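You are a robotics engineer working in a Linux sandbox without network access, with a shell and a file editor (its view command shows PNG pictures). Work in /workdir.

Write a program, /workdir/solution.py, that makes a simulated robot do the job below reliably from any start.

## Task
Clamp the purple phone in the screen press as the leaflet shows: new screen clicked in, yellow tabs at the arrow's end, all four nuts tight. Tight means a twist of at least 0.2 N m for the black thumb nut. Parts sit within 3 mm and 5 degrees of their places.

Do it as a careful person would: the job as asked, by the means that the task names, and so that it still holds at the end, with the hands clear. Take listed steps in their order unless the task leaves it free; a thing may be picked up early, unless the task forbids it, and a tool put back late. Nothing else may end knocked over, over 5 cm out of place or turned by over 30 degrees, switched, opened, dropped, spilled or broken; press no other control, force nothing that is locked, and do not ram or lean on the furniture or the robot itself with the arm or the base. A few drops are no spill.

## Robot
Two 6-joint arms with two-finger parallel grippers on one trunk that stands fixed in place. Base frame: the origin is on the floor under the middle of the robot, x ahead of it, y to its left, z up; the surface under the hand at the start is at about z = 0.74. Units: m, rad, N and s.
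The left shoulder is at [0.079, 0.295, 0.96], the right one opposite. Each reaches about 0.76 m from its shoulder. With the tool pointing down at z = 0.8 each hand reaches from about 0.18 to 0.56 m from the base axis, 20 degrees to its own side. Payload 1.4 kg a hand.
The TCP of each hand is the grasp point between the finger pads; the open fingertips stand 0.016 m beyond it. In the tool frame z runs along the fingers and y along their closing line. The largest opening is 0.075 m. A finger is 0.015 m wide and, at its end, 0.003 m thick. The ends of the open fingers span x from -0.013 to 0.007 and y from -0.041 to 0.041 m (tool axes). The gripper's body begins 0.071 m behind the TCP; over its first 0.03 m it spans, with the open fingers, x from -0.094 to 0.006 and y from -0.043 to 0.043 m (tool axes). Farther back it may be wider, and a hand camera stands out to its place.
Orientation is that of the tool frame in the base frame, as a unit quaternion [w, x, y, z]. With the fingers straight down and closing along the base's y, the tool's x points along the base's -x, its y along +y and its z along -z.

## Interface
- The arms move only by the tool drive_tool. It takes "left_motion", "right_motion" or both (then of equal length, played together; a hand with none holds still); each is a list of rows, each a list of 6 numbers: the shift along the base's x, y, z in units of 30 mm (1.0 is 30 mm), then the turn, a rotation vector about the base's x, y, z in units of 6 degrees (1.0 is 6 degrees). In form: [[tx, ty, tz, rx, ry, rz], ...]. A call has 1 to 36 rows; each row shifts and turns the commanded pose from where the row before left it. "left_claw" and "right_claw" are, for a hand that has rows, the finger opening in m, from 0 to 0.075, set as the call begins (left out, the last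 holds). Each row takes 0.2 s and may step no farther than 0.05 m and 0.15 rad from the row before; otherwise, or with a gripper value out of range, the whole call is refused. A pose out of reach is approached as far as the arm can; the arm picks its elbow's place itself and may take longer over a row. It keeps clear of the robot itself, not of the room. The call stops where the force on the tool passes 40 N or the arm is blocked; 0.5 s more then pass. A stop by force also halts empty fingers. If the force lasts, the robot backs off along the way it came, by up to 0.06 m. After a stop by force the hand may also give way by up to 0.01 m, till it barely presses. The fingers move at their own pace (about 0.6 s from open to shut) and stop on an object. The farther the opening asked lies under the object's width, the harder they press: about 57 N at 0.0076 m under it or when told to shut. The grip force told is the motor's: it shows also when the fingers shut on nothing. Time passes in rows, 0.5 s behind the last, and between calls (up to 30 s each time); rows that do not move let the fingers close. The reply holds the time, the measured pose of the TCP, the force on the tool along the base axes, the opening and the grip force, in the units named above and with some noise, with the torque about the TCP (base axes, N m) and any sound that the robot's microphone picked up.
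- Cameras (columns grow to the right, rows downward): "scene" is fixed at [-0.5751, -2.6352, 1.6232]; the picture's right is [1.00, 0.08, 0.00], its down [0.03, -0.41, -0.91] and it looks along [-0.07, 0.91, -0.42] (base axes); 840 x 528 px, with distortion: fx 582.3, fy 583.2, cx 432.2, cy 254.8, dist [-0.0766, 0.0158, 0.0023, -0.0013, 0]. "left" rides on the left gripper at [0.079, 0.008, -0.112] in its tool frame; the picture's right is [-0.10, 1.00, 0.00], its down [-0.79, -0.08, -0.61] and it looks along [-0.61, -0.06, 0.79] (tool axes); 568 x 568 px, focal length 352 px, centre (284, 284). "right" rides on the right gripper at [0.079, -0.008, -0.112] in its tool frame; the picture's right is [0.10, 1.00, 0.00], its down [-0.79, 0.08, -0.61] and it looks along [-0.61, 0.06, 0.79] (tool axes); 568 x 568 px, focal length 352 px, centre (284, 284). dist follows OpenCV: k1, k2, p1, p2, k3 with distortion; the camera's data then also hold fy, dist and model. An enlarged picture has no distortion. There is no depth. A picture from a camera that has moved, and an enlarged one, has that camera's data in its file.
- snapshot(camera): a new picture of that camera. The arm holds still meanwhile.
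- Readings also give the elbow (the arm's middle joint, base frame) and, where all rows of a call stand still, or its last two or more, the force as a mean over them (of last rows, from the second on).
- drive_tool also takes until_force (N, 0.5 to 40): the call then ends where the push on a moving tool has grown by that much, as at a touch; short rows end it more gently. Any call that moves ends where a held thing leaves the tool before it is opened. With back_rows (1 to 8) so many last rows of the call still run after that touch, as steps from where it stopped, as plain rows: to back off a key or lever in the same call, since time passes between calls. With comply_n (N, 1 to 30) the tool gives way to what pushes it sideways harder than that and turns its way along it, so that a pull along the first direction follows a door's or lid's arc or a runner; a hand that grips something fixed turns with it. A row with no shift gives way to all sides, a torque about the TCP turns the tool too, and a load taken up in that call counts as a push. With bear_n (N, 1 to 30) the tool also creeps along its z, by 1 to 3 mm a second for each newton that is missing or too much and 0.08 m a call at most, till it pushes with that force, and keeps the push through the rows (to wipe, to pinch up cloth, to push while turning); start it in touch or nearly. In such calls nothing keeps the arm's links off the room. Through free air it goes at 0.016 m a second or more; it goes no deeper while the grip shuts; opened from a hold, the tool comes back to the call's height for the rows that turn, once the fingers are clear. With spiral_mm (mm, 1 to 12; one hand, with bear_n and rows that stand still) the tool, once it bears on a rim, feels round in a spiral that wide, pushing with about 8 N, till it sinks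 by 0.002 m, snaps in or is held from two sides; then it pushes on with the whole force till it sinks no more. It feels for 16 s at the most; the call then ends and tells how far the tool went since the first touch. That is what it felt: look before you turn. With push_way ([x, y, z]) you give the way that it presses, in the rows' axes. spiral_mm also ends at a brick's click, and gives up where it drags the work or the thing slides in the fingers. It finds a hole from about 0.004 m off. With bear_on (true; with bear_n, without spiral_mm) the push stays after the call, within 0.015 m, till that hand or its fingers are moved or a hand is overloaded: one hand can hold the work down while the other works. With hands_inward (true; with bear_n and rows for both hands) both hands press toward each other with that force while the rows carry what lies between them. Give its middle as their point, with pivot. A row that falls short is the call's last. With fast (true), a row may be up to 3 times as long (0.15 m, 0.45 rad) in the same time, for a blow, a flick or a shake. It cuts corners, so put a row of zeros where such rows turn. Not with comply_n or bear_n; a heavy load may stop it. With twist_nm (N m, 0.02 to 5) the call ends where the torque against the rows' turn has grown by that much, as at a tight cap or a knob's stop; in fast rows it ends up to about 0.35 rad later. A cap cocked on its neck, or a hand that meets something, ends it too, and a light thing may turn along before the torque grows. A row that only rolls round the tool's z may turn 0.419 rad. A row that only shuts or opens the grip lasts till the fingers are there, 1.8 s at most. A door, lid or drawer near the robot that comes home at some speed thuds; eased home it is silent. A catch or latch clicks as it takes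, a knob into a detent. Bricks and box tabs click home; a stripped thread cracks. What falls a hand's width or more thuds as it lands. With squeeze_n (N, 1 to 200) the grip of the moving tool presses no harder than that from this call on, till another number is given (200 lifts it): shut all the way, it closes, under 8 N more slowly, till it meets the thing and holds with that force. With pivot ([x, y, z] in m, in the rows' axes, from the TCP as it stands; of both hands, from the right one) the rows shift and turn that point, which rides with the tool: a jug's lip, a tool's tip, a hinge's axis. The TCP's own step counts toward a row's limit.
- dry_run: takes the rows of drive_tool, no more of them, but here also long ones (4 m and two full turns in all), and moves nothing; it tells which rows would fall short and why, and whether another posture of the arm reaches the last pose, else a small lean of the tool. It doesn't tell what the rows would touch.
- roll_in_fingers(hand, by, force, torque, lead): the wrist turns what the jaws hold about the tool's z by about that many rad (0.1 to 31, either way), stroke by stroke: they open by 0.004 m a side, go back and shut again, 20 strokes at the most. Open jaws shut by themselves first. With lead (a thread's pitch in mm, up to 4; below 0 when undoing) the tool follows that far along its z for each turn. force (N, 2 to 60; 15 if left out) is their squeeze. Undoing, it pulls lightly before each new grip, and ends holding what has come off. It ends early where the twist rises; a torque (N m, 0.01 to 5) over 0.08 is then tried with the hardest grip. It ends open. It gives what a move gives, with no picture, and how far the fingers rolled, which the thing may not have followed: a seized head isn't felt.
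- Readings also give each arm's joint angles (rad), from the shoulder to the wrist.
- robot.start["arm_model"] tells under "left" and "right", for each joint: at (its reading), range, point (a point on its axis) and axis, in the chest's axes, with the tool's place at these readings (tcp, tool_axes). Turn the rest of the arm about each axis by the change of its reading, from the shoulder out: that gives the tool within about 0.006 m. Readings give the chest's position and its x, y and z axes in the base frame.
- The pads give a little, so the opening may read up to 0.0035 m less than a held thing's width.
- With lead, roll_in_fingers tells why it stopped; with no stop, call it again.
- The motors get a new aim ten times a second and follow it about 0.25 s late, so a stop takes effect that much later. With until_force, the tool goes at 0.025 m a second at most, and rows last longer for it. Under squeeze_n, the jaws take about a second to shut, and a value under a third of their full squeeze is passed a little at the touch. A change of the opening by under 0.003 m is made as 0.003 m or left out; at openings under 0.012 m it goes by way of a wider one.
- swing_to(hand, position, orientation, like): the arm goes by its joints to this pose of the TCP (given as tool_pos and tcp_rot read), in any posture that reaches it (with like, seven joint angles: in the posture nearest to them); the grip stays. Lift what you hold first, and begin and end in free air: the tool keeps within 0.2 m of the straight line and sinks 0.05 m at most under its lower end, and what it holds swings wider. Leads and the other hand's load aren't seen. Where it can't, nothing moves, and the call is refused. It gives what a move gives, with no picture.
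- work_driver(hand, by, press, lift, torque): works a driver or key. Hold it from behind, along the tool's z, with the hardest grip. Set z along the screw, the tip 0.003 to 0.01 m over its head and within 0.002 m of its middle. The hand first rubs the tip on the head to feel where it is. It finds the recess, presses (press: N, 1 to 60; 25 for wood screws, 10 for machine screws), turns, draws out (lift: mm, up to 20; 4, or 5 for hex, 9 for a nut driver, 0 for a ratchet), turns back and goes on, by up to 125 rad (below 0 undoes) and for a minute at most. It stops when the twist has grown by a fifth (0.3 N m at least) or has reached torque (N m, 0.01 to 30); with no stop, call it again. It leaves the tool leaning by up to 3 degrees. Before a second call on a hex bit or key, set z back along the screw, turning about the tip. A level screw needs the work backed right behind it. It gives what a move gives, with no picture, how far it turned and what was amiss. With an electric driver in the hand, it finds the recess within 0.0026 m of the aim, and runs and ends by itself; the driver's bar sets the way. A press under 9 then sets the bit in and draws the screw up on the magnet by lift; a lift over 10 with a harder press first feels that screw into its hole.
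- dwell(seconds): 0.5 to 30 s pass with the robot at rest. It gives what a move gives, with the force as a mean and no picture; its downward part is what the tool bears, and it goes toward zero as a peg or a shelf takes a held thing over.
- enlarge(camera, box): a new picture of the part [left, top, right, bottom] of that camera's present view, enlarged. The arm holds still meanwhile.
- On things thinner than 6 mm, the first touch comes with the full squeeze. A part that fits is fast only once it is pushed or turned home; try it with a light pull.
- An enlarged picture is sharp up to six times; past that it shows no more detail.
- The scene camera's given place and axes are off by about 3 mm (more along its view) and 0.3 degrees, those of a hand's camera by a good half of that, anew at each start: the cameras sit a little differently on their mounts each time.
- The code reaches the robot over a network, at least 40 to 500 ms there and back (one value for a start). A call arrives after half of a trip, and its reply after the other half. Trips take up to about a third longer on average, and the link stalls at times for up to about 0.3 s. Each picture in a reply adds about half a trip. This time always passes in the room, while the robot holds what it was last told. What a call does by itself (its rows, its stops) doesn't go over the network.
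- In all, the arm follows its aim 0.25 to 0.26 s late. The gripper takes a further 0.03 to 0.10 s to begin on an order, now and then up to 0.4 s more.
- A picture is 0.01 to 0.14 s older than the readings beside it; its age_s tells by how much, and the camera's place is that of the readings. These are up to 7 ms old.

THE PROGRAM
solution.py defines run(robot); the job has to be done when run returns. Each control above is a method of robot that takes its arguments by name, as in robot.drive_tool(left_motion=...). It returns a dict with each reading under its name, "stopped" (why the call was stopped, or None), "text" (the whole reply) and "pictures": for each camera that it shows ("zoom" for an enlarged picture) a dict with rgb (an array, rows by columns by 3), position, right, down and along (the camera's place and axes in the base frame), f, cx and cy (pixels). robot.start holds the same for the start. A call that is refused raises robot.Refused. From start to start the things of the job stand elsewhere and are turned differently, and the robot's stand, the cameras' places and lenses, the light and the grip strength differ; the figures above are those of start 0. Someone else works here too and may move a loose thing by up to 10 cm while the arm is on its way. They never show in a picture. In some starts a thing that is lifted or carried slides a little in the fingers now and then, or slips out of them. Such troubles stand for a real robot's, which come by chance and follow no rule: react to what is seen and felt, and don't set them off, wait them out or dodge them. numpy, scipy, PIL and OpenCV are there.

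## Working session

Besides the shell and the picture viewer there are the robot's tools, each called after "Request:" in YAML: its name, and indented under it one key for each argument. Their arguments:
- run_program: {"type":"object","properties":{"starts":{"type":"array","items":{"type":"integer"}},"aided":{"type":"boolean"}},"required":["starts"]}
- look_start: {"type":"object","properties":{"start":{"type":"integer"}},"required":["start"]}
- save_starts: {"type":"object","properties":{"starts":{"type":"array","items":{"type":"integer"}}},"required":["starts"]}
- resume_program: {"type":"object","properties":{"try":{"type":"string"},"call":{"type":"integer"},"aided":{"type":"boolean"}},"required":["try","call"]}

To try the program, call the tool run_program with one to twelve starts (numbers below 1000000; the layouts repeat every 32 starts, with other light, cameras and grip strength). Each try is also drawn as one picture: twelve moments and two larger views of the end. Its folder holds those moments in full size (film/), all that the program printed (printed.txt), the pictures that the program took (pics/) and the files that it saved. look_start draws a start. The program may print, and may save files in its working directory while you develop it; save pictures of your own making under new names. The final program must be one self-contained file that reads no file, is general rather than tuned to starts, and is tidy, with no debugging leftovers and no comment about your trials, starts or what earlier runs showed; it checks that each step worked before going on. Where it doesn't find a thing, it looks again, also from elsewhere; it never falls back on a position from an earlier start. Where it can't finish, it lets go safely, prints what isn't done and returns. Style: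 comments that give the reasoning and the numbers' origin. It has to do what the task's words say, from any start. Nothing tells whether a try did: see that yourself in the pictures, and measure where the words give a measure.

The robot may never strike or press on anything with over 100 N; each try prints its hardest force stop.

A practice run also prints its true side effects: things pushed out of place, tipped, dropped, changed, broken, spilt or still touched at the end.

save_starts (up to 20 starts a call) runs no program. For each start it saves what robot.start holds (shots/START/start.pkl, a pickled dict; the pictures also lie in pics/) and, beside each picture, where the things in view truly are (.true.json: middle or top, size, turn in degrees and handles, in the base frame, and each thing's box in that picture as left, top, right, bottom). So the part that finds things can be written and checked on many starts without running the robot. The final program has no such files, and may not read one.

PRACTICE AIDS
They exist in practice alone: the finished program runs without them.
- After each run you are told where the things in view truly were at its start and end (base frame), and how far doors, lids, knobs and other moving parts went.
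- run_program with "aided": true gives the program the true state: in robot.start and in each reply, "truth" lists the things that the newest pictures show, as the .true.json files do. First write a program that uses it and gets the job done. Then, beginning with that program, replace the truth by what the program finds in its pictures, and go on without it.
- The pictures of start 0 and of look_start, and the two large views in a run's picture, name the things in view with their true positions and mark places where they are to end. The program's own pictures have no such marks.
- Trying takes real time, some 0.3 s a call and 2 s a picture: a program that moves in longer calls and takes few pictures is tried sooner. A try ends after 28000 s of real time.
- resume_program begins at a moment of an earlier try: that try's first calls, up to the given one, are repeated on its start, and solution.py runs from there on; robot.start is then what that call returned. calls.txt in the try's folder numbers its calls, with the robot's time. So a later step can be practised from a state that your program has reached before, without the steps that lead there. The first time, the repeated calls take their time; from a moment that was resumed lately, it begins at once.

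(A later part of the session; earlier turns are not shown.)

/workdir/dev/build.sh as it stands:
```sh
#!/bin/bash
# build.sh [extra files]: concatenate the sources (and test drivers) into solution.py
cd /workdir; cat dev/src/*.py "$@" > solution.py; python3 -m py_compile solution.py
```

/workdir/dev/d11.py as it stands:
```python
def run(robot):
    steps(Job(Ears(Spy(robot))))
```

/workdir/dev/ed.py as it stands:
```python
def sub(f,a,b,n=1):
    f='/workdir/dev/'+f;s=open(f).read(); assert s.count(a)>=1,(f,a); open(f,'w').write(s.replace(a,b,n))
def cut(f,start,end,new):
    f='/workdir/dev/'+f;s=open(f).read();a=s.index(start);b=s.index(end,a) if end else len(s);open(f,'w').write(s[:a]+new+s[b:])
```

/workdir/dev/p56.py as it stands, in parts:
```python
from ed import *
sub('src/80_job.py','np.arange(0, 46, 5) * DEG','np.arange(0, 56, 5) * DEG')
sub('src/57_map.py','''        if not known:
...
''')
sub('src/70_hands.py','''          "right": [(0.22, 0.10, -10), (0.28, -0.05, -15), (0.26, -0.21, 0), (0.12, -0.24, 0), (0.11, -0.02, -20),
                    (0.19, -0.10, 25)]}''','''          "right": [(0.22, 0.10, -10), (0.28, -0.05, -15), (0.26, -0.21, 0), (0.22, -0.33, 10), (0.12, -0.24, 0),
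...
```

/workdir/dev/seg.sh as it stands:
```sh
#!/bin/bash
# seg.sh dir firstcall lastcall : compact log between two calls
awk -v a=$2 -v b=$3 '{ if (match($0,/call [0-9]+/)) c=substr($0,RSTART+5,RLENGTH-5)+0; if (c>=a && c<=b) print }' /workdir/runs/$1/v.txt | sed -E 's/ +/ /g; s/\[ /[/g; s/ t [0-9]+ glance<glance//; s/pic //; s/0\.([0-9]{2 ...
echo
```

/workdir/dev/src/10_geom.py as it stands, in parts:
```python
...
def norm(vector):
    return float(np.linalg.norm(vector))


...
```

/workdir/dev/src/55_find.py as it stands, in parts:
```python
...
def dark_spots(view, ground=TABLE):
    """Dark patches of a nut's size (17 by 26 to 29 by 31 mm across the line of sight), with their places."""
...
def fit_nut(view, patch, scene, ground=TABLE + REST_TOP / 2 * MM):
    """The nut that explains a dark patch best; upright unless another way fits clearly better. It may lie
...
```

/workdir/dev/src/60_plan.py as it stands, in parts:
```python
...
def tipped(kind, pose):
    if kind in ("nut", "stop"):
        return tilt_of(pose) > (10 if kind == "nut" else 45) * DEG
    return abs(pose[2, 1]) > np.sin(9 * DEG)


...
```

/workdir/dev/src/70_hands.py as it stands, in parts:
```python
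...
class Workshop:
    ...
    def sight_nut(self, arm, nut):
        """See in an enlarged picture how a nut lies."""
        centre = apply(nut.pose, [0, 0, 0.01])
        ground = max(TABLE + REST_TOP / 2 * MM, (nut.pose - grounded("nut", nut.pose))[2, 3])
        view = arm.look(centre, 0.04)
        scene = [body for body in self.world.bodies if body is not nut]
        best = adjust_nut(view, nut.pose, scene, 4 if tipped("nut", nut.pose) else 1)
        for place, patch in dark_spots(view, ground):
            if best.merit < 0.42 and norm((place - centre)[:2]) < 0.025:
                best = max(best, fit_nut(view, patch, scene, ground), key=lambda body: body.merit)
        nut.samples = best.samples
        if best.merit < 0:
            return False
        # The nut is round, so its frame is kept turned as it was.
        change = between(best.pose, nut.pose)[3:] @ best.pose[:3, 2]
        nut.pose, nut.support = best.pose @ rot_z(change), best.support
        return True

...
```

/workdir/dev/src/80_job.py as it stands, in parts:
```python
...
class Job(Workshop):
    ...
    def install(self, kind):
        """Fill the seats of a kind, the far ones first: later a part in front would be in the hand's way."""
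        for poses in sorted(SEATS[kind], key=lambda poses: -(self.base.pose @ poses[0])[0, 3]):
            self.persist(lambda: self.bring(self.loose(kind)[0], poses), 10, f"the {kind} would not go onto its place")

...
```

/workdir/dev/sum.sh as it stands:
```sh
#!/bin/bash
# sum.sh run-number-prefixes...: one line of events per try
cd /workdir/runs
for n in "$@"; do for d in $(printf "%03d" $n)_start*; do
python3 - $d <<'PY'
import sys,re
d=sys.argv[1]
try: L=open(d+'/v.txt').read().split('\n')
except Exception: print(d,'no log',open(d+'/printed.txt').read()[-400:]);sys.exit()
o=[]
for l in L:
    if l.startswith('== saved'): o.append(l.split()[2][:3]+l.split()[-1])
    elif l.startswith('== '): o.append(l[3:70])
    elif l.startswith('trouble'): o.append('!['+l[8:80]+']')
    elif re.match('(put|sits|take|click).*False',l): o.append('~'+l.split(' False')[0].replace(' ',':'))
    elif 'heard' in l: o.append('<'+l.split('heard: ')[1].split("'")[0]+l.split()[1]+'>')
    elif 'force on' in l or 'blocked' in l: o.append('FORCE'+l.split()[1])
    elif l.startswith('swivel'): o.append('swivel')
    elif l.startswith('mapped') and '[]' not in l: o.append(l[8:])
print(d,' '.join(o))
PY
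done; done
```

View /workdir/dev/v.png

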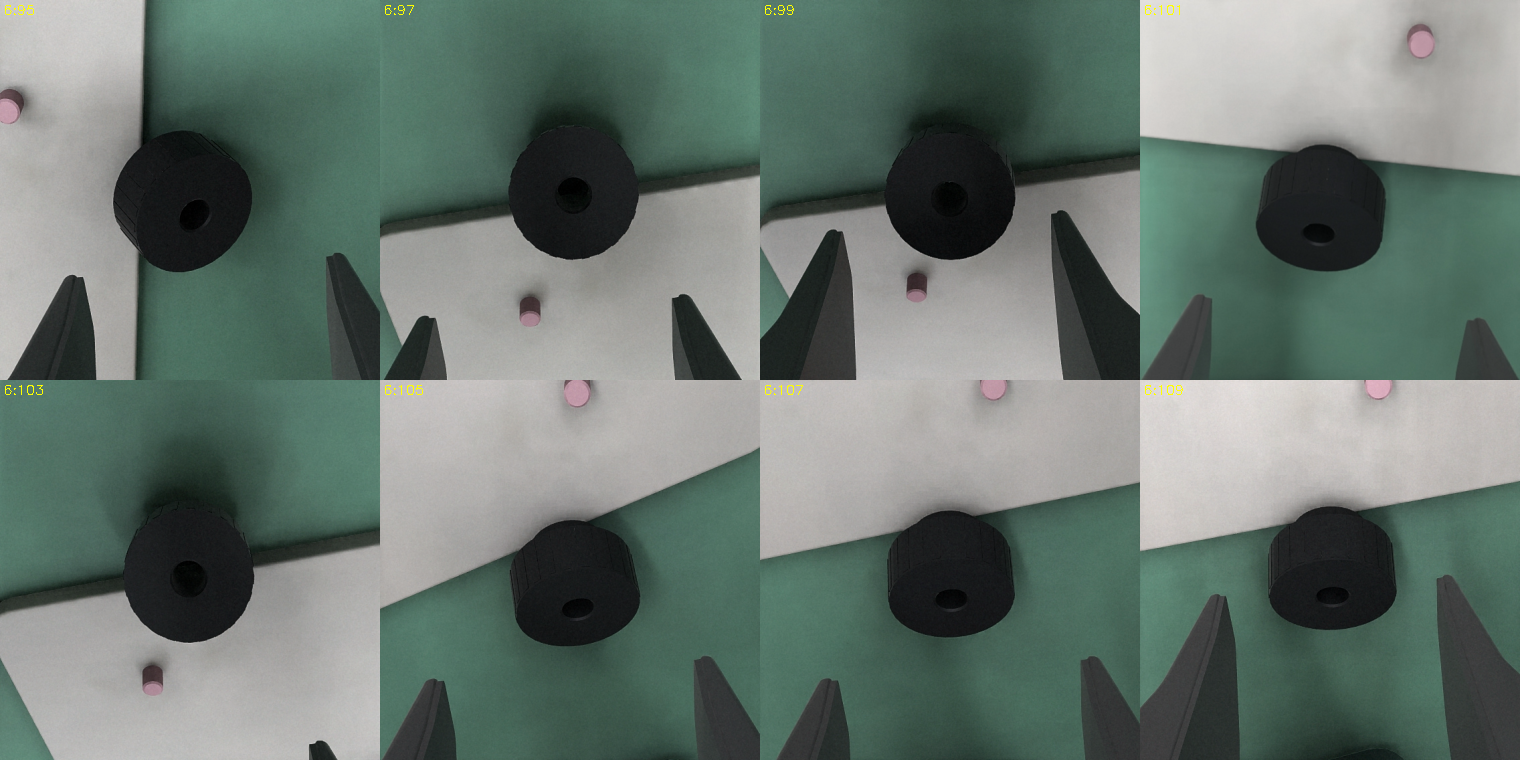

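```bash
cd /workdir/dev; python3 - <<'E'
from ed import *
sub('src/70_hands.py','''        for place, patch in dark_spots(view, ground):
            if best.merit < 0.42 and norm((place - centre)[:2]) < 0.025:
                best = max(best, fit_nut(view, patch, scene, ground), key=lambda body: body.merit)
''','''        # Seen along its axis a nut's lean hardly shows, so one that was well measured counts extra.
        best.merit += max(0.0, nut.support - 0.8) * tipped("nut", nut.pose)
        for place, patch in dark_spots(view, ground):
            if best.merit < 0.42 and norm((place - centre)[:2]) < 0.025:
                best = max(best, fit_nut(view, patch, scene, ground), key=lambda body: body.merit)
''')
sub('src/80_job.py','poses), 10, f"the {kind} would','poses), 14, f"the {kind} would')
E
./seg.sh 055_start30 275 352 400
```

```text
 [71 call 279]; tool [0.3 -0.1 1.4 -0. -0.1 -0. ] pad:1.00; swivel pad [649.4 348.4 751.8] 118.47569818652232; misfit pad [375.7 -19. ] [84.5 300.9 -19.4 0.4 -0.2 102.6]; misfit pad [392.1 -19.1] [84.5 300.9 -19.4 0.2 -0.3 -77.4]; plan pad left 8.3 yaw 180 pitch 40 lean 0 tip [30. -0. 3.7] skew to [564.9 47.5 771.2]; plan pad X
[72 call 281]; tool [0.3 0.1 1. 0. -0.1 0. ] pad:1.00; settle left [1.1 -0.5 1.1 -0. -0.1 -0. ] F [2.3 1. 0. ]
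[73 call 284]; tool [0. 0.3 -0. 0. -0. 0. ] pad:1.00; settle left [0.2 0.1 0.5 0.2 -0.1 0. ] F [2.3 1. 0.5]; grip left 0.0 -> 0.0568 6.4 F [-2.8 -0.8 -0.1]
[74 call 288]; tool [0. 0. 0. 0. 0. 0.] held .54 [0. 0. 0. 0. 0. 0.]; take pad True
[75 call 292]; tool [-0.3 -0.6 -0.7 -0. 0.1 -0.1] screen:.86 base:.76 stop:.76 held .68 [-2.5 0.5 1.9 -0.1 1.6 1.1]; settle left [0.1 -0.5 0.8 0.1 0.1 -0. ] F [-0.9 0.3 1.5]
[76 call 296]; tool [-0.2 0.2 -0.6 -0. 0.1 -0. ] base:.91 stop:.76 held .61 [1.2 0. 0.7 -0. 1.7 0.1]; misfit pad [0.7 0.8] [-0.3 -0.5 -1.3 -0.3 1.9 -0.1]; bear 3 {} z 786.2 F [-1. -2.1 6.1] t 705
[77 call 298]; tool [-0.2 -0.6 0.6 -0.1 -0. -0.1] base:.82 stop:.83 held .23 [0. 0. 0. 0. 0. 0.]; misfit pad [1.8 2.5] [1.3 -0.2 0.9 0.4 1.4 -0.3]; put True; grip left 0.063 -> 0.0626 0.0 F [-5.2 2.5 3.1]
[78 call 301]; tool [-0.5 0.2 -1.5 0.1 0.1 -0. ] base:.76 stop:.85; sits pad False 0.4; misfit pad [132.1 2.9] [1.4 -0.3 0.9 2.8 -0.2 179.6]; misfit pad [2. 2.5] [1.4 -0.3 0.9 0.4 1.4 -0.4]
[79 call 304]; tool [-0.1 0.8 0.5 0.1 0. 0.1] phone:.69 stop:.70 base:.58 stop:.81; sits pad False .23; plan pad left 3.0 yaw 180 pitch 30 lean 0 tip [-5. 0. 3.] to [564.8 47.7 771.3]
[80 call 306]; tool [1.1 2.2 -0.6 -0. 0. 0.2] phone:.76 pad:.93 stop:.95 base:.72 stop:.74; settle left [0.5 -1.1 0.2 0. 0.1 -0. ] F [-5.3 3.4 0. ]
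[81 call 309]; tool [-0.4 -0.2 -0.2 0. 0. -0. ] phone:.79 pad:.96 base:.69 stop:.82; settle left [-0.2 0. -0.9 -0. 0.2 0. ] F [2. -1.1 -1.3]; grip left 0.0 -> 0.0544 8.0 F [-0.6 -0.2 0.6]
[82 call 313]; tool [-0.2 0.3 -0.4 0. 0.1 0. ] screen:1.00 base:.71 stop:.84 held .89 [-0.9 0. 1.5 0.3 -0.5 -0.4]; take pad True
[83 call 317]; tool [0.1 0.4 -0.5 -0. 0. 0. ] phone:.93 screen:1.00 base:.70 stop:.65 held .90 [0. -0. 0. 0. -0. -0.]; settle left [0.7 -0.3 0.5 -0.1 -0.1 -0. ] F [-4.7 4.3 0. ]
[84 call 326]; tool [0. 0.1 -0.3 -0.1 0.1 0. ] screen:1.00 base:.76 stop:.85 held .77 [0. -0. -0. 0. -0. -0.]; misfit pad [1. 0.3] [0.9 -0.2 0.3 -0.2 -0. 0.1]; bear 3 {} z 786.8 F [5.6 -3.3 6.4] t 774
[85 call 328]; tool [-0.6 -1.4 0.7 -0. -0. -0.1] stop:.81 base:.69 stop:.81 held .89 [-0. -0. -0. 0. -0. -0.]; misfit pad [0.6 -0.1] [0.5 -0.1 -0.6 0.3 -0.3 0. ]; put True; grip left 0.063 -> 0.0636 0.0 F [-7.3 2.4 0.5]
[86 call 331]; tool [-0.1 0.4 -1.6 0.1 0.1 0. ] pad:.98 stop:.96 base:.77 stop:.61; misfit pad [1.3 0.5] [-0.7 -0.5 0.1 0.2 -0.2 -0.5]; sits pad True .98; == saved pad at call 331; misfit plate [357.2 -26.9] [91.5 -268.5 -27.2 0.1 -0.3 68.7]; misfit plate [377.9 -26.8] [91.5 -268.5 -27.2 -0. -0.4 -111.3]; plan plate X; plan plate X
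[87 call 336]; tool [0.1 1.4 2.1 0.1 -0.2 0.1] plate:1.00; grip right 0.0 -> 0.0 39.0 F [-8.1 -0.6 0.4]; settle right [0.2 0.1 1.1 -0.1 -0.1 0.1] F [7.7 0.8 -0.8]
[88 call 348]; caught up plate [-8.7 3.5 0. -0. -0. 8. ]; tool [0.7 -1.1 0.9 -0. -0.1 -0.1] bar:.95; trouble 348 lost sight of the plate; grip right 0.075 -> 0.0751 0.1 F [-6.6 -1.2 0.1]
[89 call 352 t 838 pictures_round<find_again]; 
```

```bash
cd /workdir; dev/build.sh dev/dbg.py dev/d11.py
```

```text
(no output)
```

Request:
run_program:
  starts: [12,14,16,17,18,20,22,27,28,31,29,23]

```text
start 12: the program ran to its end; ended at 640 s after 315 calls; force stops 0; side effects: none; picture: runs/064_start12/film.png
truly, at the start (base frame, m): screen press base middle [0.496, 0.136, 0.775], turned -62.0 degrees; purple phone middle [0.343, 0.407, 0.756], turned -78.0 degrees; yellow cushion pad middle [0.519, 0.444, 0.756], turned -78.0 degrees; pressure plate middle [0.563, -0.155, 0.757], turned -89.0 degrees; blue end stop middle [0.326, 0.186, 0.753], turned 68.0 degrees; red clamp bar middle [0.488, -0.157, 0.757], turned -89.0 degrees; blue end stop middle [0.322, 0.07, 0.753], turned -180.0 degrees; red clamp bar middle [0.433, -0.158, 0.757], turned -89.0 degrees; new black screen middle [0.431, 0.426, 0.753], turned -78.0 degrees; black thumb nut middle [0.268, 0.033, 0.748], turned -164.0 degrees; black thumb nut middle [0.422, -0.067, 0.753], turned -162.0 degrees; black thumb nut middle [0.276, -0.077, 0.748], turned -28.0 degrees; black thumb nut middle [0.386, -0.169, 0.753], turned -76.0 degrees; clamp rest middle [0.473, -0.157, 0.746], turned -89.0 degrees; phone rest middle [0.431, 0.426, 0.746], turned -78.0 degrees
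truly, at the end (base frame, m): screen press base middle [0.496, 0.136, 0.775], turned -62.0 degrees; purple phone middle [0.497, 0.136, 0.766], turned -62.0 degrees; yellow cushion pad middle [0.498, 0.136, 0.775], turned 118.0 degrees; pressure plate middle [0.498, 0.136, 0.784], turned 118.0 degrees; blue end stop middle [0.529, 0.076, 0.769], turned -62.0 degrees; red clamp bar middle [0.514, 0.104, 0.794], turned -152.0 degrees; blue end stop middle [0.464, 0.197, 0.769], turned 119.0 degrees; red clamp bar middle [0.48, 0.168, 0.794], turned 28.0 degrees; black thumb nut middle [0.268, 0.033, 0.748], turned -164.0 degrees; black thumb nut middle [0.422, -0.067, 0.753], turned -162.0 degrees; black thumb nut middle [0.276, -0.077, 0.748], turned -28.0 degrees; black thumb nut middle [0.386, -0.169, 0.753], turned -76.0 degrees; phone rest middle [0.431, 0.426, 0.746], turned -78.0 degrees; screw stand middle [0.538, -0.59, 0.746], turned -90.0 degrees; knurled thumb screw middle [0.458, -0.735, 0.783], turned -90.0 degrees; clamp rest middle [0.473, -0.157, 0.746], turned -89.0 degrees

start 14: the program ran to its end; ended at 699 s after 282 calls; force stops 0; side effects: none; picture: runs/064_start14/film.png
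truly, at the start (base frame, m): screen press base middle [0.469, 0.28, 0.775], turned 169.0 degrees; purple phone middle [0.332, 0.557, 0.756], turned -93.0 degrees; yellow cushion pad middle [0.512, 0.549, 0.756], turned -93.0 degrees; pressure plate middle [0.555, 0.068, 0.757], turned -88.0 degrees; blue end stop middle [0.305, 0.369, 0.753], turned 94.0 degrees; red clamp bar middle [0.48, 0.065, 0.757], turned -88.0 degrees; blue end stop middle [0.283, 0.18, 0.753], turned 22.0 degrees; red clamp bar middle [0.425, 0.063, 0.757], turned -88.0 degrees; new black screen middle [0.422, 0.553, 0.753], turned -93.0 degrees; black thumb nut middle [0.389, 0.16, 0.753], turned -55.0 degrees; black thumb nut middle [0.364, 0.089, 0.753], turned -88.0 degrees; black thumb nut middle [0.289, 0.057, 0.748], turned -125.0 degrees; black thumb nut middle [0.45, -0.139, 0.748], turned -150.0 degrees; clamp rest middle [0.465, 0.064, 0.746], turned -88.0 degrees; phone rest middle [0.422, 0.553, 0.746], turned -93.0 degrees
truly, at the end (base frame, m): screen press base middle [0.469, 0.28, 0.775], turned 169.0 degrees; purple phone middle [0.47, 0.281, 0.766], turned 169.0 degrees; yellow cushion pad middle [0.47, 0.28, 0.775], turned 170.0 degrees; pressure plate middle [0.483, 0.274, 0.785], turned -10.0 degrees; blue end stop middle [0.536, 0.268, 0.769], turned -11.0 degrees; red clamp bar middle [0.504, 0.273, 0.796], turned 79.0 degrees; blue end stop middle [0.401, 0.293, 0.769], turned 170.0 degrees; red clamp bar middle [0.434, 0.286, 0.794], turned 79.0 degrees; black thumb nut middle [0.389, 0.16, 0.753], turned -55.0 degrees; black thumb nut middle [0.364, 0.089, 0.753], turned -88.0 degrees; black thumb nut middle [0.289, 0.057, 0.748], turned -125.0 degrees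; black thumb nut middle [0.45, -0.139, 0.748], turned -150.0 degrees; phone rest middle [0.422, 0.553, 0.746], turned -93.0 degrees; knurled thumb screw middle [0.458, -0.585, 0.783], turned -90.0 degrees; yellow rear shell middle [0.458, -0.64, 0.771], turned -90.0 degrees; screw stand middle [0.538, -0.44, 0.746], turned -90.0 degrees

start 16: the program ran to its end; ended at 672 s after 336 calls; force stops 0; side effects: none; picture: runs/064_start16/film.png
truly, at the start (base frame, m): screen press base middle [0.517, 0.073, 0.775], turned -110.0 degrees; purple phone middle [0.372, 0.341, 0.756], turned -84.0 degrees; yellow cushion pad middle [0.551, 0.36, 0.756], turned -84.0 degrees; pressure plate middle [0.565, -0.193, 0.757], turned -89.0 degrees; blue end stop middle [0.332, 0.084, 0.753], turned 109.0 degrees; red clamp bar middle [0.49, -0.195, 0.757], turned -89.0 degrees; blue end stop middle [0.369, -0.034, 0.753], turned -111.0 degrees; red clamp bar middle [0.435, -0.196, 0.757], turned -89.0 degrees; new black screen middle [0.462, 0.351, 0.753], turned -84.0 degrees; black thumb nut middle [0.435, -0.108, 0.753], turned 89.0 degrees; black thumb nut middle [0.271, -0.2, 0.748], turned 21.0 degrees; black thumb nut middle [0.397, -0.326, 0.753], turned 176.0 degrees; black thumb nut middle [0.273, -0.288, 0.748], turned -17.0 degrees; clamp rest middle [0.475, -0.196, 0.746], turned -89.0 degrees; phone rest middle [0.462, 0.351, 0.746], turned -84.0 degrees; knurled thumb screw middle [0.458, -0.785, 0.783], turned -90.0 degrees
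truly, at the end (base frame, m): screen press base middle [0.517, 0.073, 0.775], turned -110.0 degrees; pressure plate middle [0.519, 0.073, 0.783], turned -110.0 degrees; blue end stop middle [0.494, 0.008, 0.769], turned -110.0 degrees; red clamp bar middle [0.529, 0.106, 0.793], turned -20.0 degrees; red clamp bar middle [0.505, 0.039, 0.793], turned 160.0 degrees; black thumb nut middle [0.435, -0.108, 0.753], turned 89.0 degrees; black thumb nut middle [0.397, -0.326, 0.753], turned 176.0 degrees; black thumb nut middle [0.273, -0.288, 0.748], turned -17.0 degrees; phone rest middle [0.462, 0.351, 0.746], turned -84.0 degrees; clamp rest middle [0.475, -0.196, 0.746], turned -89.0 degrees; screw stand middle [0.538, -0.64, 0.746], turned -90.0 degrees; knurled thumb screw middle [0.458, -0.785, 0.783], turned -90.0 degrees

start 17: the program ran to its end; ended at 762 s after 348 calls; force stops 0; side effects: none; picture: runs/064_start17/film.png
truly, at the start (base frame, m): screen press base middle [0.508, 0.186, 0.775], turned 82.0 degrees; purple phone middle [0.342, 0.478, 0.756], turned -90.0 degrees; yellow cushion pad middle [0.522, 0.478, 0.756], turned -90.0 degrees; pressure plate middle [0.555, -0.064, 0.757], turned -94.0 degrees; blue end stop middle [0.372, 0.244, 0.753], turned -138.0 degrees; red clamp bar middle [0.48, -0.059, 0.757], turned -94.0 degrees; blue end stop middle [0.349, 0.144, 0.753], turned -55.0 degrees; red clamp bar middle [0.426, -0.055, 0.757], turned -94.0 degrees; new black screen middle [0.432, 0.478, 0.753], turned -90.0 degrees; black thumb nut middle [0.288, 0.036, 0.748], turned 179.0 degrees; black thumb nut middle [0.275, -0.072, 0.748], turned 157.0 degrees; black thumb nut middle [0.313, -0.025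, 0.753], turned 94.0 degrees; black thumb nut middle [0.291, -0.154, 0.748], turned -104.0 degrees; clamp rest middle [0.465, -0.058, 0.746], turned -94.0 degrees; knurled thumb screw middle [0.458, -0.685, 0.783], turned -90.0 degrees; screw stand middle [0.538, -0.54, 0.746], turned -90.0 degrees
truly, at the end (base frame, m): screen press base middle [0.508, 0.186, 0.775], turned 82.0 degrees; purple phone middle [0.508, 0.186, 0.766], turned 82.0 degrees; yellow cushion pad middle [0.509, 0.186, 0.775], turned -98.0 degrees; pressure plate middle [0.508, 0.185, 0.783], turned -98.0 degrees; blue end stop middle [0.518, 0.254, 0.769], turned 82.0 degrees; red clamp bar middle [0.513, 0.222, 0.793], turned -8.0 degrees; blue end stop middle [0.499, 0.118, 0.769], turned -98.0 degrees; red clamp bar middle [0.503, 0.15, 0.793], turned -8.0 degrees; black thumb nut middle [0.288, 0.036, 0.748], turned 179.0 degrees; black thumb nut middle [0.275, -0.072, 0.748], turned 157.0 degrees; black thumb nut middle [0.313, -0.025, 0.753], turned 94.0 degrees; black thumb nut middle [0.291, -0.154, 0.748], turned -104.0 degrees; phone rest middle [0.432, 0.478, 0.746], turned -90.0 degrees; screw stand middle [0.538, -0.54, 0.746], turned -90.0 degrees; yellow rear shell middle [0.458, -0.74, 0.771], turned -90.0 degrees; rugged cellphone middle [0.458, -0.74, 0.766], turned -90.0 degrees

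start 18: the program ran to its end; ended at 675 s after 292 calls; force stops 0; side effects: none; picture: runs/064_start18/film.png
truly, at the start (base frame, m): screen press base middle [0.468, 0.029, 0.775], turned 14.0 degrees; purple phone middle [0.356, 0.353, 0.756], turned -69.0 degrees; yellow cushion pad middle [0.524, 0.418, 0.756], turned -69.0 degrees; pressure plate middle [0.543, -0.18, 0.757], turned -90.0 degrees; blue end stop middle [0.388, 0.167, 0.753], turned -5.0 degrees; red clamp bar middle [0.468, -0.18, 0.757], turned -90.0 degrees; blue end stop middle [0.305, 0.037, 0.753], turned -52.0 degrees; red clamp bar middle [0.413, -0.18, 0.757], turned -90.0 degrees; new black screen middle [0.44, 0.386, 0.753], turned -69.0 degrees; black thumb nut middle [0.282, -0.076, 0.748], turned -42.0 degrees; black thumb nut middle [0.299, -0.132, 0.753], turned -92.0 degrees; black thumb nut middle [0.348, -0.239, 0.753], turned 82.0 degrees; black thumb nut middle [0.3, -0.302, 0.748], turned -16.0 degrees; phone rest middle [0.44, 0.386, 0.746], turned -69.0 degrees; clamp rest middle [0.453, -0.18, 0.746], turned -90.0 degrees
truly, at the end (base frame, m): screen press base middle [0.468, 0.029, 0.775], turned 14.0 degrees; purple phone middle [0.467, 0.029, 0.766], turned 14.0 degrees; yellow cushion pad middle [0.468, 0.029, 0.775], turned -166.0 degrees; pressure plate middle [0.468, 0.03, 0.783], turned -166.0 degrees; blue end stop middle [0.535, 0.045, 0.769], turned 12.0 degrees; red clamp bar middle [0.503, 0.038, 0.793], turned 104.0 degrees; blue end stop middle [0.401, 0.013, 0.769], turned -166.0 degrees; red clamp bar middle [0.433, 0.019, 0.793], turned -76.0 degrees; new black screen middle [0.467, 0.029, 0.769], turned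 14.0 degrees; black thumb nut middle [0.282, -0.076, 0.748], turned -42.0 degrees; black thumb nut middle [0.299, -0.132, 0.753], turned -92.0 degrees; black thumb nut middle [0.348, -0.239, 0.753], turned 82.0 degrees; black thumb nut middle [0.3, -0.302, 0.748], turned -16.0 degrees; phone rest middle [0.44, 0.386, 0.746], turned -69.0 degrees; clamp rest middle [0.453, -0.18, 0.746], turned -90.0 degrees; screw stand middle [0.538, -0.64, 0.746], turned -90.0 degrees

start 20: the program ran to its end; ended at 787 s after 329 calls; force stops 0; side effects: none; picture: runs/064_start20/film.png
truly, at the start (base frame, m): screen press base middle [0.453, 0.15, 0.775], turned 102.0 degrees; purple phone middle [0.291, 0.391, 0.756], turned -90.0 degrees; yellow cushion pad middle [0.471, 0.392, 0.756], turned -90.0 degrees; pressure plate middle [0.491, -0.165, 0.757], turned -98.0 degrees; blue end stop middle [0.241, 0.222, 0.753], turned -156.0 degrees; red clamp bar middle [0.416, -0.154, 0.757], turned -98.0 degrees; blue end stop middle [0.28, 0.111, 0.753], turned 174.0 degrees; red clamp bar middle [0.362, -0.147, 0.757], turned -98.0 degrees; new black screen middle [0.381, 0.391, 0.753], turned -90.0 degrees; black thumb nut middle [0.416, -0.002, 0.748], turned -109.0 degrees; black thumb nut middle [0.306, -0.111, 0.753], turned -98.0 degrees; black thumb nut middle [0.279, -0.159, 0.753], turned -112.0 degrees; clamp rest middle [0.402, -0.152, 0.746], turned -98.0 degrees; phone rest middle [0.381, 0.391, 0.746], turned -90.0 degrees; leaflet middle [0.689, 0.046, 0.873], turned -92.0 degrees
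truly, at the end (base frame, m): screen press base middle [0.453, 0.15, 0.775], turned 102.0 degrees; purple phone middle [0.454, 0.151, 0.766], turned 102.0 degrees; yellow cushion pad middle [0.453, 0.151, 0.775], turned 102.0 degrees; pressure plate middle [0.454, 0.152, 0.783], turned 102.0 degrees; red clamp bar middle [0.46, 0.115, 0.793], turned -169.0 degrees; blue end stop middle [0.467, 0.083, 0.769], turned -80.0 degrees; red clamp bar middle [0.446, 0.185, 0.793], turned 11.0 degrees; black thumb nut middle [0.416, -0.002, 0.748], turned -109.0 degrees; black thumb nut middle [0.306, -0.111, 0.753], turned -98.0 degrees; black thumb nut middle [0.279, -0.159, 0.753], turned -112.0 degrees; phone rest middle [0.381, 0.391, 0.746], turned -90.0 degrees; screw stand middle [0.488, -0.59, 0.746], turned -90.0 degrees; knurled thumb screw middle [0.408, -0.735, 0.783], turned -90.0 degrees; clamp rest middle [0.402, -0.152, 0.746], turned -98.0 degrees; yellow rear shell middle [0.408, -0.79, 0.771], turned -90.0 degrees; rugged cellphone middle [0.408, -0.79, 0.766], turned -90.0 degrees

start 22: the program ran to its end; ended at 600 s after 272 calls; force stops 0; side effects: none; picture: runs/064_start22/film.png
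truly, at the start (base frame, m): screen press base middle [0.537, 0.238, 0.775], turned 87.0 degrees; purple phone middle [0.372, 0.52, 0.756], turned -84.0 degrees; yellow cushion pad middle [0.551, 0.538, 0.756], turned -84.0 degrees; pressure plate middle [0.561, -0.039, 0.757], turned -86.0 degrees; blue end stop middle [0.383, 0.26, 0.753], turned 134.0 degrees; red clamp bar middle [0.486, -0.045, 0.757], turned -86.0 degrees; blue end stop middle [0.354, 0.358, 0.753], turned 94.0 degrees; red clamp bar middle [0.431, -0.049, 0.757], turned -86.0 degrees; new black screen middle [0.462, 0.529, 0.753], turned -84.0 degrees; black thumb nut middle [0.287, 0.228, 0.748], turned -11.0 degrees; black thumb nut middle [0.386, -0.018, 0.753], turned 89.0 degrees; black thumb nut middle [0.294, -0.006, 0.748], turned -13.0 degrees; black thumb nut middle [0.371, -0.146, 0.753], turned -33.0 degrees; screw stand middle [0.538, -0.49, 0.746], turned -90.0 degrees; knurled thumb screw middle [0.458, -0.635, 0.783], turned -90.0 degrees; clamp rest middle [0.471, -0.046, 0.746], turned -86.0 degrees
truly, at the end (base frame, m): screen press base middle [0.537, 0.238, 0.775], turned 87.0 degrees; red clamp bar middle [0.538, 0.273, 0.793], turned -3.0 degrees; black thumb nut middle [0.287, 0.228, 0.748], turned -11.0 degrees; phone rest middle [0.462, 0.529, 0.746], turned -84.0 degrees; screw stand middle [0.538, -0.49, 0.746], turned -90.0 degrees; yellow rear shell middle [0.458, -0.69, 0.771], turned -90.0 degrees; rugged cellphone middle [0.458, -0.69, 0.766], turned -90.0 degrees; knurled thumb screw middle [0.458, -0.745, 0.783], turned -90.0 degrees

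start 27: the program ran to its end; ended at 669 s after 328 calls; force stops 0; side effects: none; picture: runs/064_start27/film.png
truly, at the start (base frame, m): screen press base middle [0.518, 0.204, 0.775], turned -87.0 degrees; purple phone middle [0.368, 0.466, 0.756], turned -86.0 degrees; yellow cushion pad middle [0.547, 0.479, 0.756], turned -86.0 degrees; pressure plate middle [0.557, -0.071, 0.757], turned -90.0 degrees; blue end stop middle [0.401, 0.211, 0.753], turned 15.0 degrees; red clamp bar middle [0.482, -0.071, 0.757], turned -90.0 degrees; blue end stop middle [0.347, 0.12, 0.753], turned -14.0 degrees; red clamp bar middle [0.427, -0.072, 0.757], turned -90.0 degrees; new black screen middle [0.457, 0.473, 0.753], turned -86.0 degrees; black thumb nut middle [0.28, 0.011, 0.748], turned 57.0 degrees; black thumb nut middle [0.285, -0.111, 0.748], turned 30.0 degrees; black thumb nut middle [0.367, -0.1, 0.753], turned -90.0 degrees; black thumb nut middle [0.431, -0.259, 0.748], turned -107.0 degrees; clamp rest middle [0.467, -0.072, 0.746], turned -90.0 degrees; phone rest middle [0.457, 0.473, 0.746], turned -86.0 degrees; leaflet middle [0.749, 0.227, 0.873], turned -100.0 degrees
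truly, at the end (base frame, m): screen press base middle [0.518, 0.204, 0.775], turned -87.0 degrees; purple phone middle [0.518, 0.205, 0.766], turned -88.0 degrees; yellow cushion pad middle [0.519, 0.206, 0.775], turned 93.0 degrees; pressure plate middle [0.519, 0.204, 0.784], turned 93.0 degrees; blue end stop middle [0.521, 0.135, 0.769], turned -88.0 degrees; red clamp bar middle [0.52, 0.168, 0.794], turned 3.0 degrees; blue end stop middle [0.515, 0.273, 0.769], turned 93.0 degrees; red clamp bar middle [0.517, 0.24, 0.794], turned 3.0 degrees; new black screen middle [0.518, 0.205, 0.769], turned -88.0 degrees; black thumb nut middle [0.28, 0.011, 0.748], turned 57.0 degrees; black thumb nut middle [0.285, -0.111, 0.748], turned 30.0 degrees; black thumb nut middle [0.367, -0.1, 0.753], turned -90.0 degrees; black thumb nut middle [0.431, -0.259, 0.748], turned -107.0 degrees; phone rest middle [0.457, 0.473, 0.746], turned -86.0 degrees; screw stand middle [0.538, -0.54, 0.746], turned -90.0 degrees; yellow rear shell middle [0.458, -0.74, 0.771], turned -90.0 degrees

start 28: the program ran to its end; ended at 758 s after 321 calls; force stops 0; side effects: none; picture: runs/064_start28/film.png
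truly, at the start (base frame, m): screen press base middle [0.571, 0.141, 0.775], turned -88.0 degrees; purple phone middle [0.391, 0.42, 0.756], turned -92.0 degrees; yellow cushion pad middle [0.571, 0.415, 0.756], turned -92.0 degrees; pressure plate middle [0.571, -0.146, 0.757], turned -82.0 degrees; blue end stop middle [0.394, 0.068, 0.753], turned -104.0 degrees; red clamp bar middle [0.496, -0.157, 0.757], turned -82.0 degrees; blue end stop middle [0.402, 0.146, 0.753], turned 29.0 degrees; red clamp bar middle [0.442, -0.164, 0.757], turned -82.0 degrees; new black screen middle [0.481, 0.418, 0.753], turned -92.0 degrees; black thumb nut middle [0.375, 0.009, 0.748], turned -127.0 degrees; black thumb nut middle [0.481, 0.006, 0.748], turned 81.0 degrees; black thumb nut middle [0.391, -0.108, 0.753], turned 169.0 degrees; black thumb nut middle [0.302, -0.194, 0.748], turned -175.0 degrees; clamp rest middle [0.481, -0.159, 0.746], turned -82.0 degrees; phone rest middle [0.481, 0.418, 0.746], turned -92.0 degrees
truly, at the end (base frame, m): screen press base middle [0.571, 0.141, 0.775], turned -88.0 degrees; purple phone middle [0.573, 0.141, 0.766], turned -88.0 degrees; yellow cushion pad middle [0.573, 0.141, 0.775], turned 92.0 degrees; pressure plate middle [0.573, 0.141, 0.783], turned -88.0 degrees; red clamp bar middle [0.573, 0.106, 0.793], turned -178.0 degrees; blue end stop middle [0.574, 0.073, 0.769], turned -89.0 degrees; red clamp bar middle [0.57, 0.177, 0.793], turned 2.0 degrees; new black screen middle [0.573, 0.141, 0.769], turned -88.0 degrees; black thumb nut middle [0.375, 0.009, 0.748], turned -127.0 degrees; black thumb nut middle [0.481, 0.006, 0.748], turned 81.0 degrees; black thumb nut middle [0.391, -0.108, 0.753],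 turned 169.0 degrees; black thumb nut middle [0.302, -0.194, 0.748], turned -175.0 degrees; phone rest middle [0.481, 0.418, 0.746], turned -92.0 degrees; clamp rest middle [0.482, -0.159, 0.746], turned -82.0 degrees; screw stand middle [0.588, -0.59, 0.746], turned -90.0 degrees; knurled thumb screw middle [0.508, -0.735, 0.783], turned -90.0 degrees

start 31: the program ran to its end; ended at 820 s after 387 calls; force stops 1, the hardest at 47 N; side effects: none; picture: runs/064_start31/film.png
truly, at the start (base frame, m): screen press base middle [0.504, 0.241, 0.775], turned -94.0 degrees; purple phone middle [0.367, 0.535, 0.756], turned -94.0 degrees; yellow cushion pad middle [0.547, 0.523, 0.756], turned -94.0 degrees; pressure plate middle [0.543, -0.03, 0.757], turned -90.0 degrees; blue end stop middle [0.288, 0.219, 0.753], turned 2.0 degrees; red clamp bar middle [0.468, -0.03, 0.757], turned -90.0 degrees; blue end stop middle [0.385, 0.165, 0.753], turned 83.0 degrees; red clamp bar middle [0.413, -0.03, 0.757], turned -90.0 degrees; new black screen middle [0.457, 0.529, 0.753], turned -94.0 degrees; black thumb nut middle [0.314, 0.104, 0.748], turned 162.0 degrees; black thumb nut middle [0.267, 0.14, 0.748], turned 76.0 degrees; black thumb nut middle [0.37, -0.008, 0.753], turned 14.0 degrees; black thumb nut middle [0.416, -0.212, 0.748], turned -93.0 degrees; clamp rest middle [0.453, -0.03, 0.746], turned -90.0 degrees; phone rest middle [0.457, 0.529, 0.746], turned -94.0 degrees; leaflet middle [0.771, 0.232, 0.873], turned -82.0 degrees
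truly, at the end (base frame, m): screen press base middle [0.504, 0.241, 0.775], turned -94.0 degrees; purple phone middle [0.503, 0.242, 0.766], turned -95.0 degrees; yellow cushion pad middle [0.504, 0.241, 0.775], turned 85.0 degrees; pressure plate middle [0.504, 0.243, 0.783], turned 85.0 degrees; blue end stop middle [0.498, 0.173, 0.769], turned -94.0 degrees; red clamp bar middle [0.507, 0.277, 0.793], turned -5.0 degrees; red clamp bar middle [0.501, 0.206, 0.793], turned -4.0 degrees; new black screen middle [0.503, 0.242, 0.769], turned -95.0 degrees; black thumb nut middle [0.314, 0.104, 0.748], turned 162.0 degrees; black thumb nut middle [0.267, 0.14, 0.748], turned 76.0 degrees; black thumb nut middle [0.37, -0.008, 0.753], turned 14.0 degrees; black thumb nut middle [0.416, -0.212, 0.748], turned -93.0 degrees; phone rest middle [0.457, 0.529, 0.746], turned -94.0 degrees; knurled thumb screw middle [0.458, -0.635, 0.783], turned -90.0 degrees; screw stand middle [0.538, -0.49, 0.746], turned -90.0 degrees; yellow rear shell middle [0.458, -0.69, 0.771], turned -90.0 degrees

start 29: the program ran to its end; ended at 976 s after 453 calls; force stops 0; side effects: none; picture: runs/064_start29/film.png
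truly, at the start (base frame, m): screen press base middle [0.563, 0.185, 0.775], turned -3.0 degrees; purple phone middle [0.46, 0.544, 0.756], turned -97.0 degrees; yellow cushion pad middle [0.639, 0.523, 0.756], turned -97.0 degrees; pressure plate middle [0.661, -0.025, 0.757], turned -94.0 degrees; blue end stop middle [0.46, 0.316, 0.753], turned -11.0 degrees; red clamp bar middle [0.587, -0.02, 0.757], turned -94.0 degrees; blue end stop middle [0.4, 0.218, 0.753], turned -5.0 degrees; red clamp bar middle [0.532, -0.016, 0.757], turned -94.0 degrees; new black screen middle [0.55, 0.534, 0.753], turned -97.0 degrees; black thumb nut middle [0.549, 0.078, 0.753], turned 15.0 degrees; black thumb nut middle [0.462, 0.055, 0.753], turned -104.0 degrees; black thumb nut middle [0.384, -0.023, 0.748], turned 157.0 degrees; black thumb nut middle [0.46, -0.183, 0.748], turned -175.0 degrees; clamp rest middle [0.572, -0.019, 0.746], turned -94.0 degrees; phone rest middle [0.55, 0.534, 0.746], turned -97.0 degrees
truly, at the end (base frame, m): screen press base middle [0.533, 0.186, 0.775], turned 14.0 degrees; purple phone middle [0.533, 0.187, 0.766], turned 14.0 degrees; yellow cushion pad middle [0.535, 0.186, 0.775], turned -166.0 degrees; pressure plate middle [0.532, 0.187, 0.784], turned 14.0 degrees; blue end stop middle [0.466, 0.17, 0.769], turned -166.0 degrees; red clamp bar middle [0.498, 0.178, 0.794], turned -76.0 degrees; blue end stop middle [0.599, 0.203, 0.769], turned 14.0 degrees; red clamp bar middle [0.568, 0.195, 0.794], turned -76.0 degrees; black thumb nut middle [0.549, 0.078, 0.753], turned 15.0 degrees; black thumb nut middle [0.462, 0.055, 0.753], turned -104.0 degrees; black thumb nut middle [0.384, -0.023, 0.748], turned 157.0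 degrees; black thumb nut middle [0.46, -0.183, 0.748], turned -175.0 degrees; phone rest middle [0.55, 0.534, 0.746], turned -97.0 degrees; screw stand middle [0.638, -0.49, 0.746], turned -90.0 degrees; yellow rear shell middle [0.558, -0.69, 0.771], turned -90.0 degrees; rugged cellphone middle [0.558, -0.69, 0.766], turned -90.0 degrees

start 23: the program ran to its end; ended at 869 s after 414 calls; force stops 0; side effects: none; picture: runs/064_start23/film.png
truly, at the start (base frame, m): screen press base middle [0.544, 0.088, 0.775], turned -8.0 degrees; purple phone middle [0.411, 0.328, 0.756], turned -70.0 degrees; yellow cushion pad middle [0.58, 0.389, 0.756], turned -70.0 degrees; pressure plate middle [0.596, -0.238, 0.757], turned -95.0 degrees; blue end stop middle [0.348, 0.133, 0.753], turned -105.0 degrees; red clamp bar middle [0.522, -0.231, 0.757], turned -95.0 degrees; blue end stop middle [0.383, 0.02, 0.753], turned 19.0 degrees; red clamp bar middle [0.467, -0.226, 0.757], turned -95.0 degrees; new black screen middle [0.496, 0.358, 0.753], turned -70.0 degrees; black thumb nut middle [0.593, -0.025, 0.748], turned 77.0 degrees; black thumb nut middle [0.399, -0.176, 0.753], turned 38.0 degrees; black thumb nut middle [0.405, -0.248, 0.753], turned -95.0 degrees; black thumb nut middle [0.537, -0.36, 0.753], turned -179.0 degrees; clamp rest middle [0.507, -0.23, 0.746], turned -95.0 degrees; phone rest middle [0.496, 0.358, 0.746], turned -70.0 degrees
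truly, at the end (base frame, m): screen press base middle [0.509, 0.096, 0.775], turned 2.0 degrees; purple phone middle [0.508, 0.096, 0.766], turned 2.0 degrees; yellow cushion pad middle [0.507, 0.096, 0.775], turned 3.0 degrees; pressure plate middle [0.509, 0.096, 0.783], turned -179.0 degrees; blue end stop middle [0.44, 0.093, 0.769], turned -177.0 degrees; red clamp bar middle [0.473, 0.095, 0.793], turned -88.0 degrees; blue end stop middle [0.578, 0.099, 0.769], turned 2.0 degrees; red clamp bar middle [0.544, 0.097, 0.793], turned 92.0 degrees; black thumb nut middle [0.593, -0.025, 0.748], turned 77.0 degrees; black thumb nut middle [0.399, -0.176, 0.753], turned 38.0 degrees; black thumb nut middle [0.405, -0.248, 0.753], turned -95.0 degrees; black thumb nut middle [0.537, -0.36, 0.753], turned -179.0 degrees; phone rest middle [0.496, 0.358, 0.746], turned -70.0 degrees; clamp rest middle [0.507, -0.23, 0.746], turned -95.0 degrees; screw stand middle [0.588, -0.64, 0.746], turned -90.0 degrees
```

```bash
cd /workdir/dev; ./sum.sh 64 | cut -c1-500; tail -15 ../runs/064_start12/v.txt
```

```text
064_start12 sur39 bas39 sto98 pho121 scr142 <snap149> cli152 pad178 pla237 bar308 FAILED in nut 312 y.index], entry, self.base)
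064_start14 sur40 bas40 sto93 pho115 scr145 <snap151> cli154 pad174 pla214 bar275 FAILED in nut 279 y.index], entry, self.base)
064_start16 sur40 bas40 sto114 pho137 scr176 <snap185> cli188 pad210 pla245 bar327 FAILED in nut 332 y.index], entry, self.base)
064_start17 sur39 bas39 sto108 pho139 scr171 <snap180> cli183 pad206 ~sits:plate ~sits:plate pla278 bar341 FAILED in nut 345 y.index], entry, self.base)
064_start18 sur40 bas40 sto125 pho148 scr180 <snap189> cli192 pad214 pla235 bar285 FAILED in nut 289 y.index], entry, self.base)
064_start20 sur42 bas42 sto117 pho145 scr183 <snap188> cli191 pad215 pla265 bar322 FAILED in nut 326 y.index], entry, self.base)
064_start22 sur40 bas40 sto87 pho113 scr145 <snap153> cli156 pad177 pla208 bar266 FAILED in nut 269 y.index], entry, self.base)
064_start23 sur39 bas77 sto173 pho195 scr222 <snap232> cli235 pad292 pla321 bar406 FAILED in nut 410 y.index], entry, self.base)
064_start27 sur39 bas39 sto92 pho112 scr161 <snap170> cli173 pad198 pla260 bar322 FAILED in nut 325 y.index], entry, self.base)
064_start28 sur39 bas39 ![71 the stop is not where it was] sto104 pho134 scr162 <snap170> cli173 pad199 pla256 bar314 FAILED in nut 318 y.index], entry, self.base)
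064_start29 sur39 bas76 sto124 pho175 scr230 <snap238> cli241 pad266 ![280 the plate is not where it was] ~take:plate pla357 bar446 FAILED in nut 449 y.index], entry, self.base)
064_start31 sur39 bas39 ![45 the stop is not where it was] sto106 pho130 scr152 <snap161> cli164 pad192 ~put FORCE254 pla319 bar380 FAILED in nut 384 y.index], entry, self.base)
    r = orig(self, *a, **k)
  File "solution.py", line 1792, in take
    if not self.sight(arm, body, doubt) and (height or body.samples >= 12):
           ~~~~~~~~~~^^^^^^^^^^^^^^^^^^
  File "solution.py", line 1780, in sight
    return self.sight_nut(arm, body) if body.kind == "nut" else body in found
           ~~~~~~~~~~~~~~^^^^^^^^^^^
  File "solution.py", line 2402, in f
    r = orig(self, *a, **k)
  File "solution.py", line 1764, in sight_nut
    best.merit += max(0.0, nut.support - 0.8) * tipped("nut", nut.pose)
    ^^^^^^^^^^
AttributeError: property 'merit' of 'Body' object has no setter

  grip left 0.049100000000000005 -> 0.0491 0.0 F [-4.1  4.3 -0.4]
```

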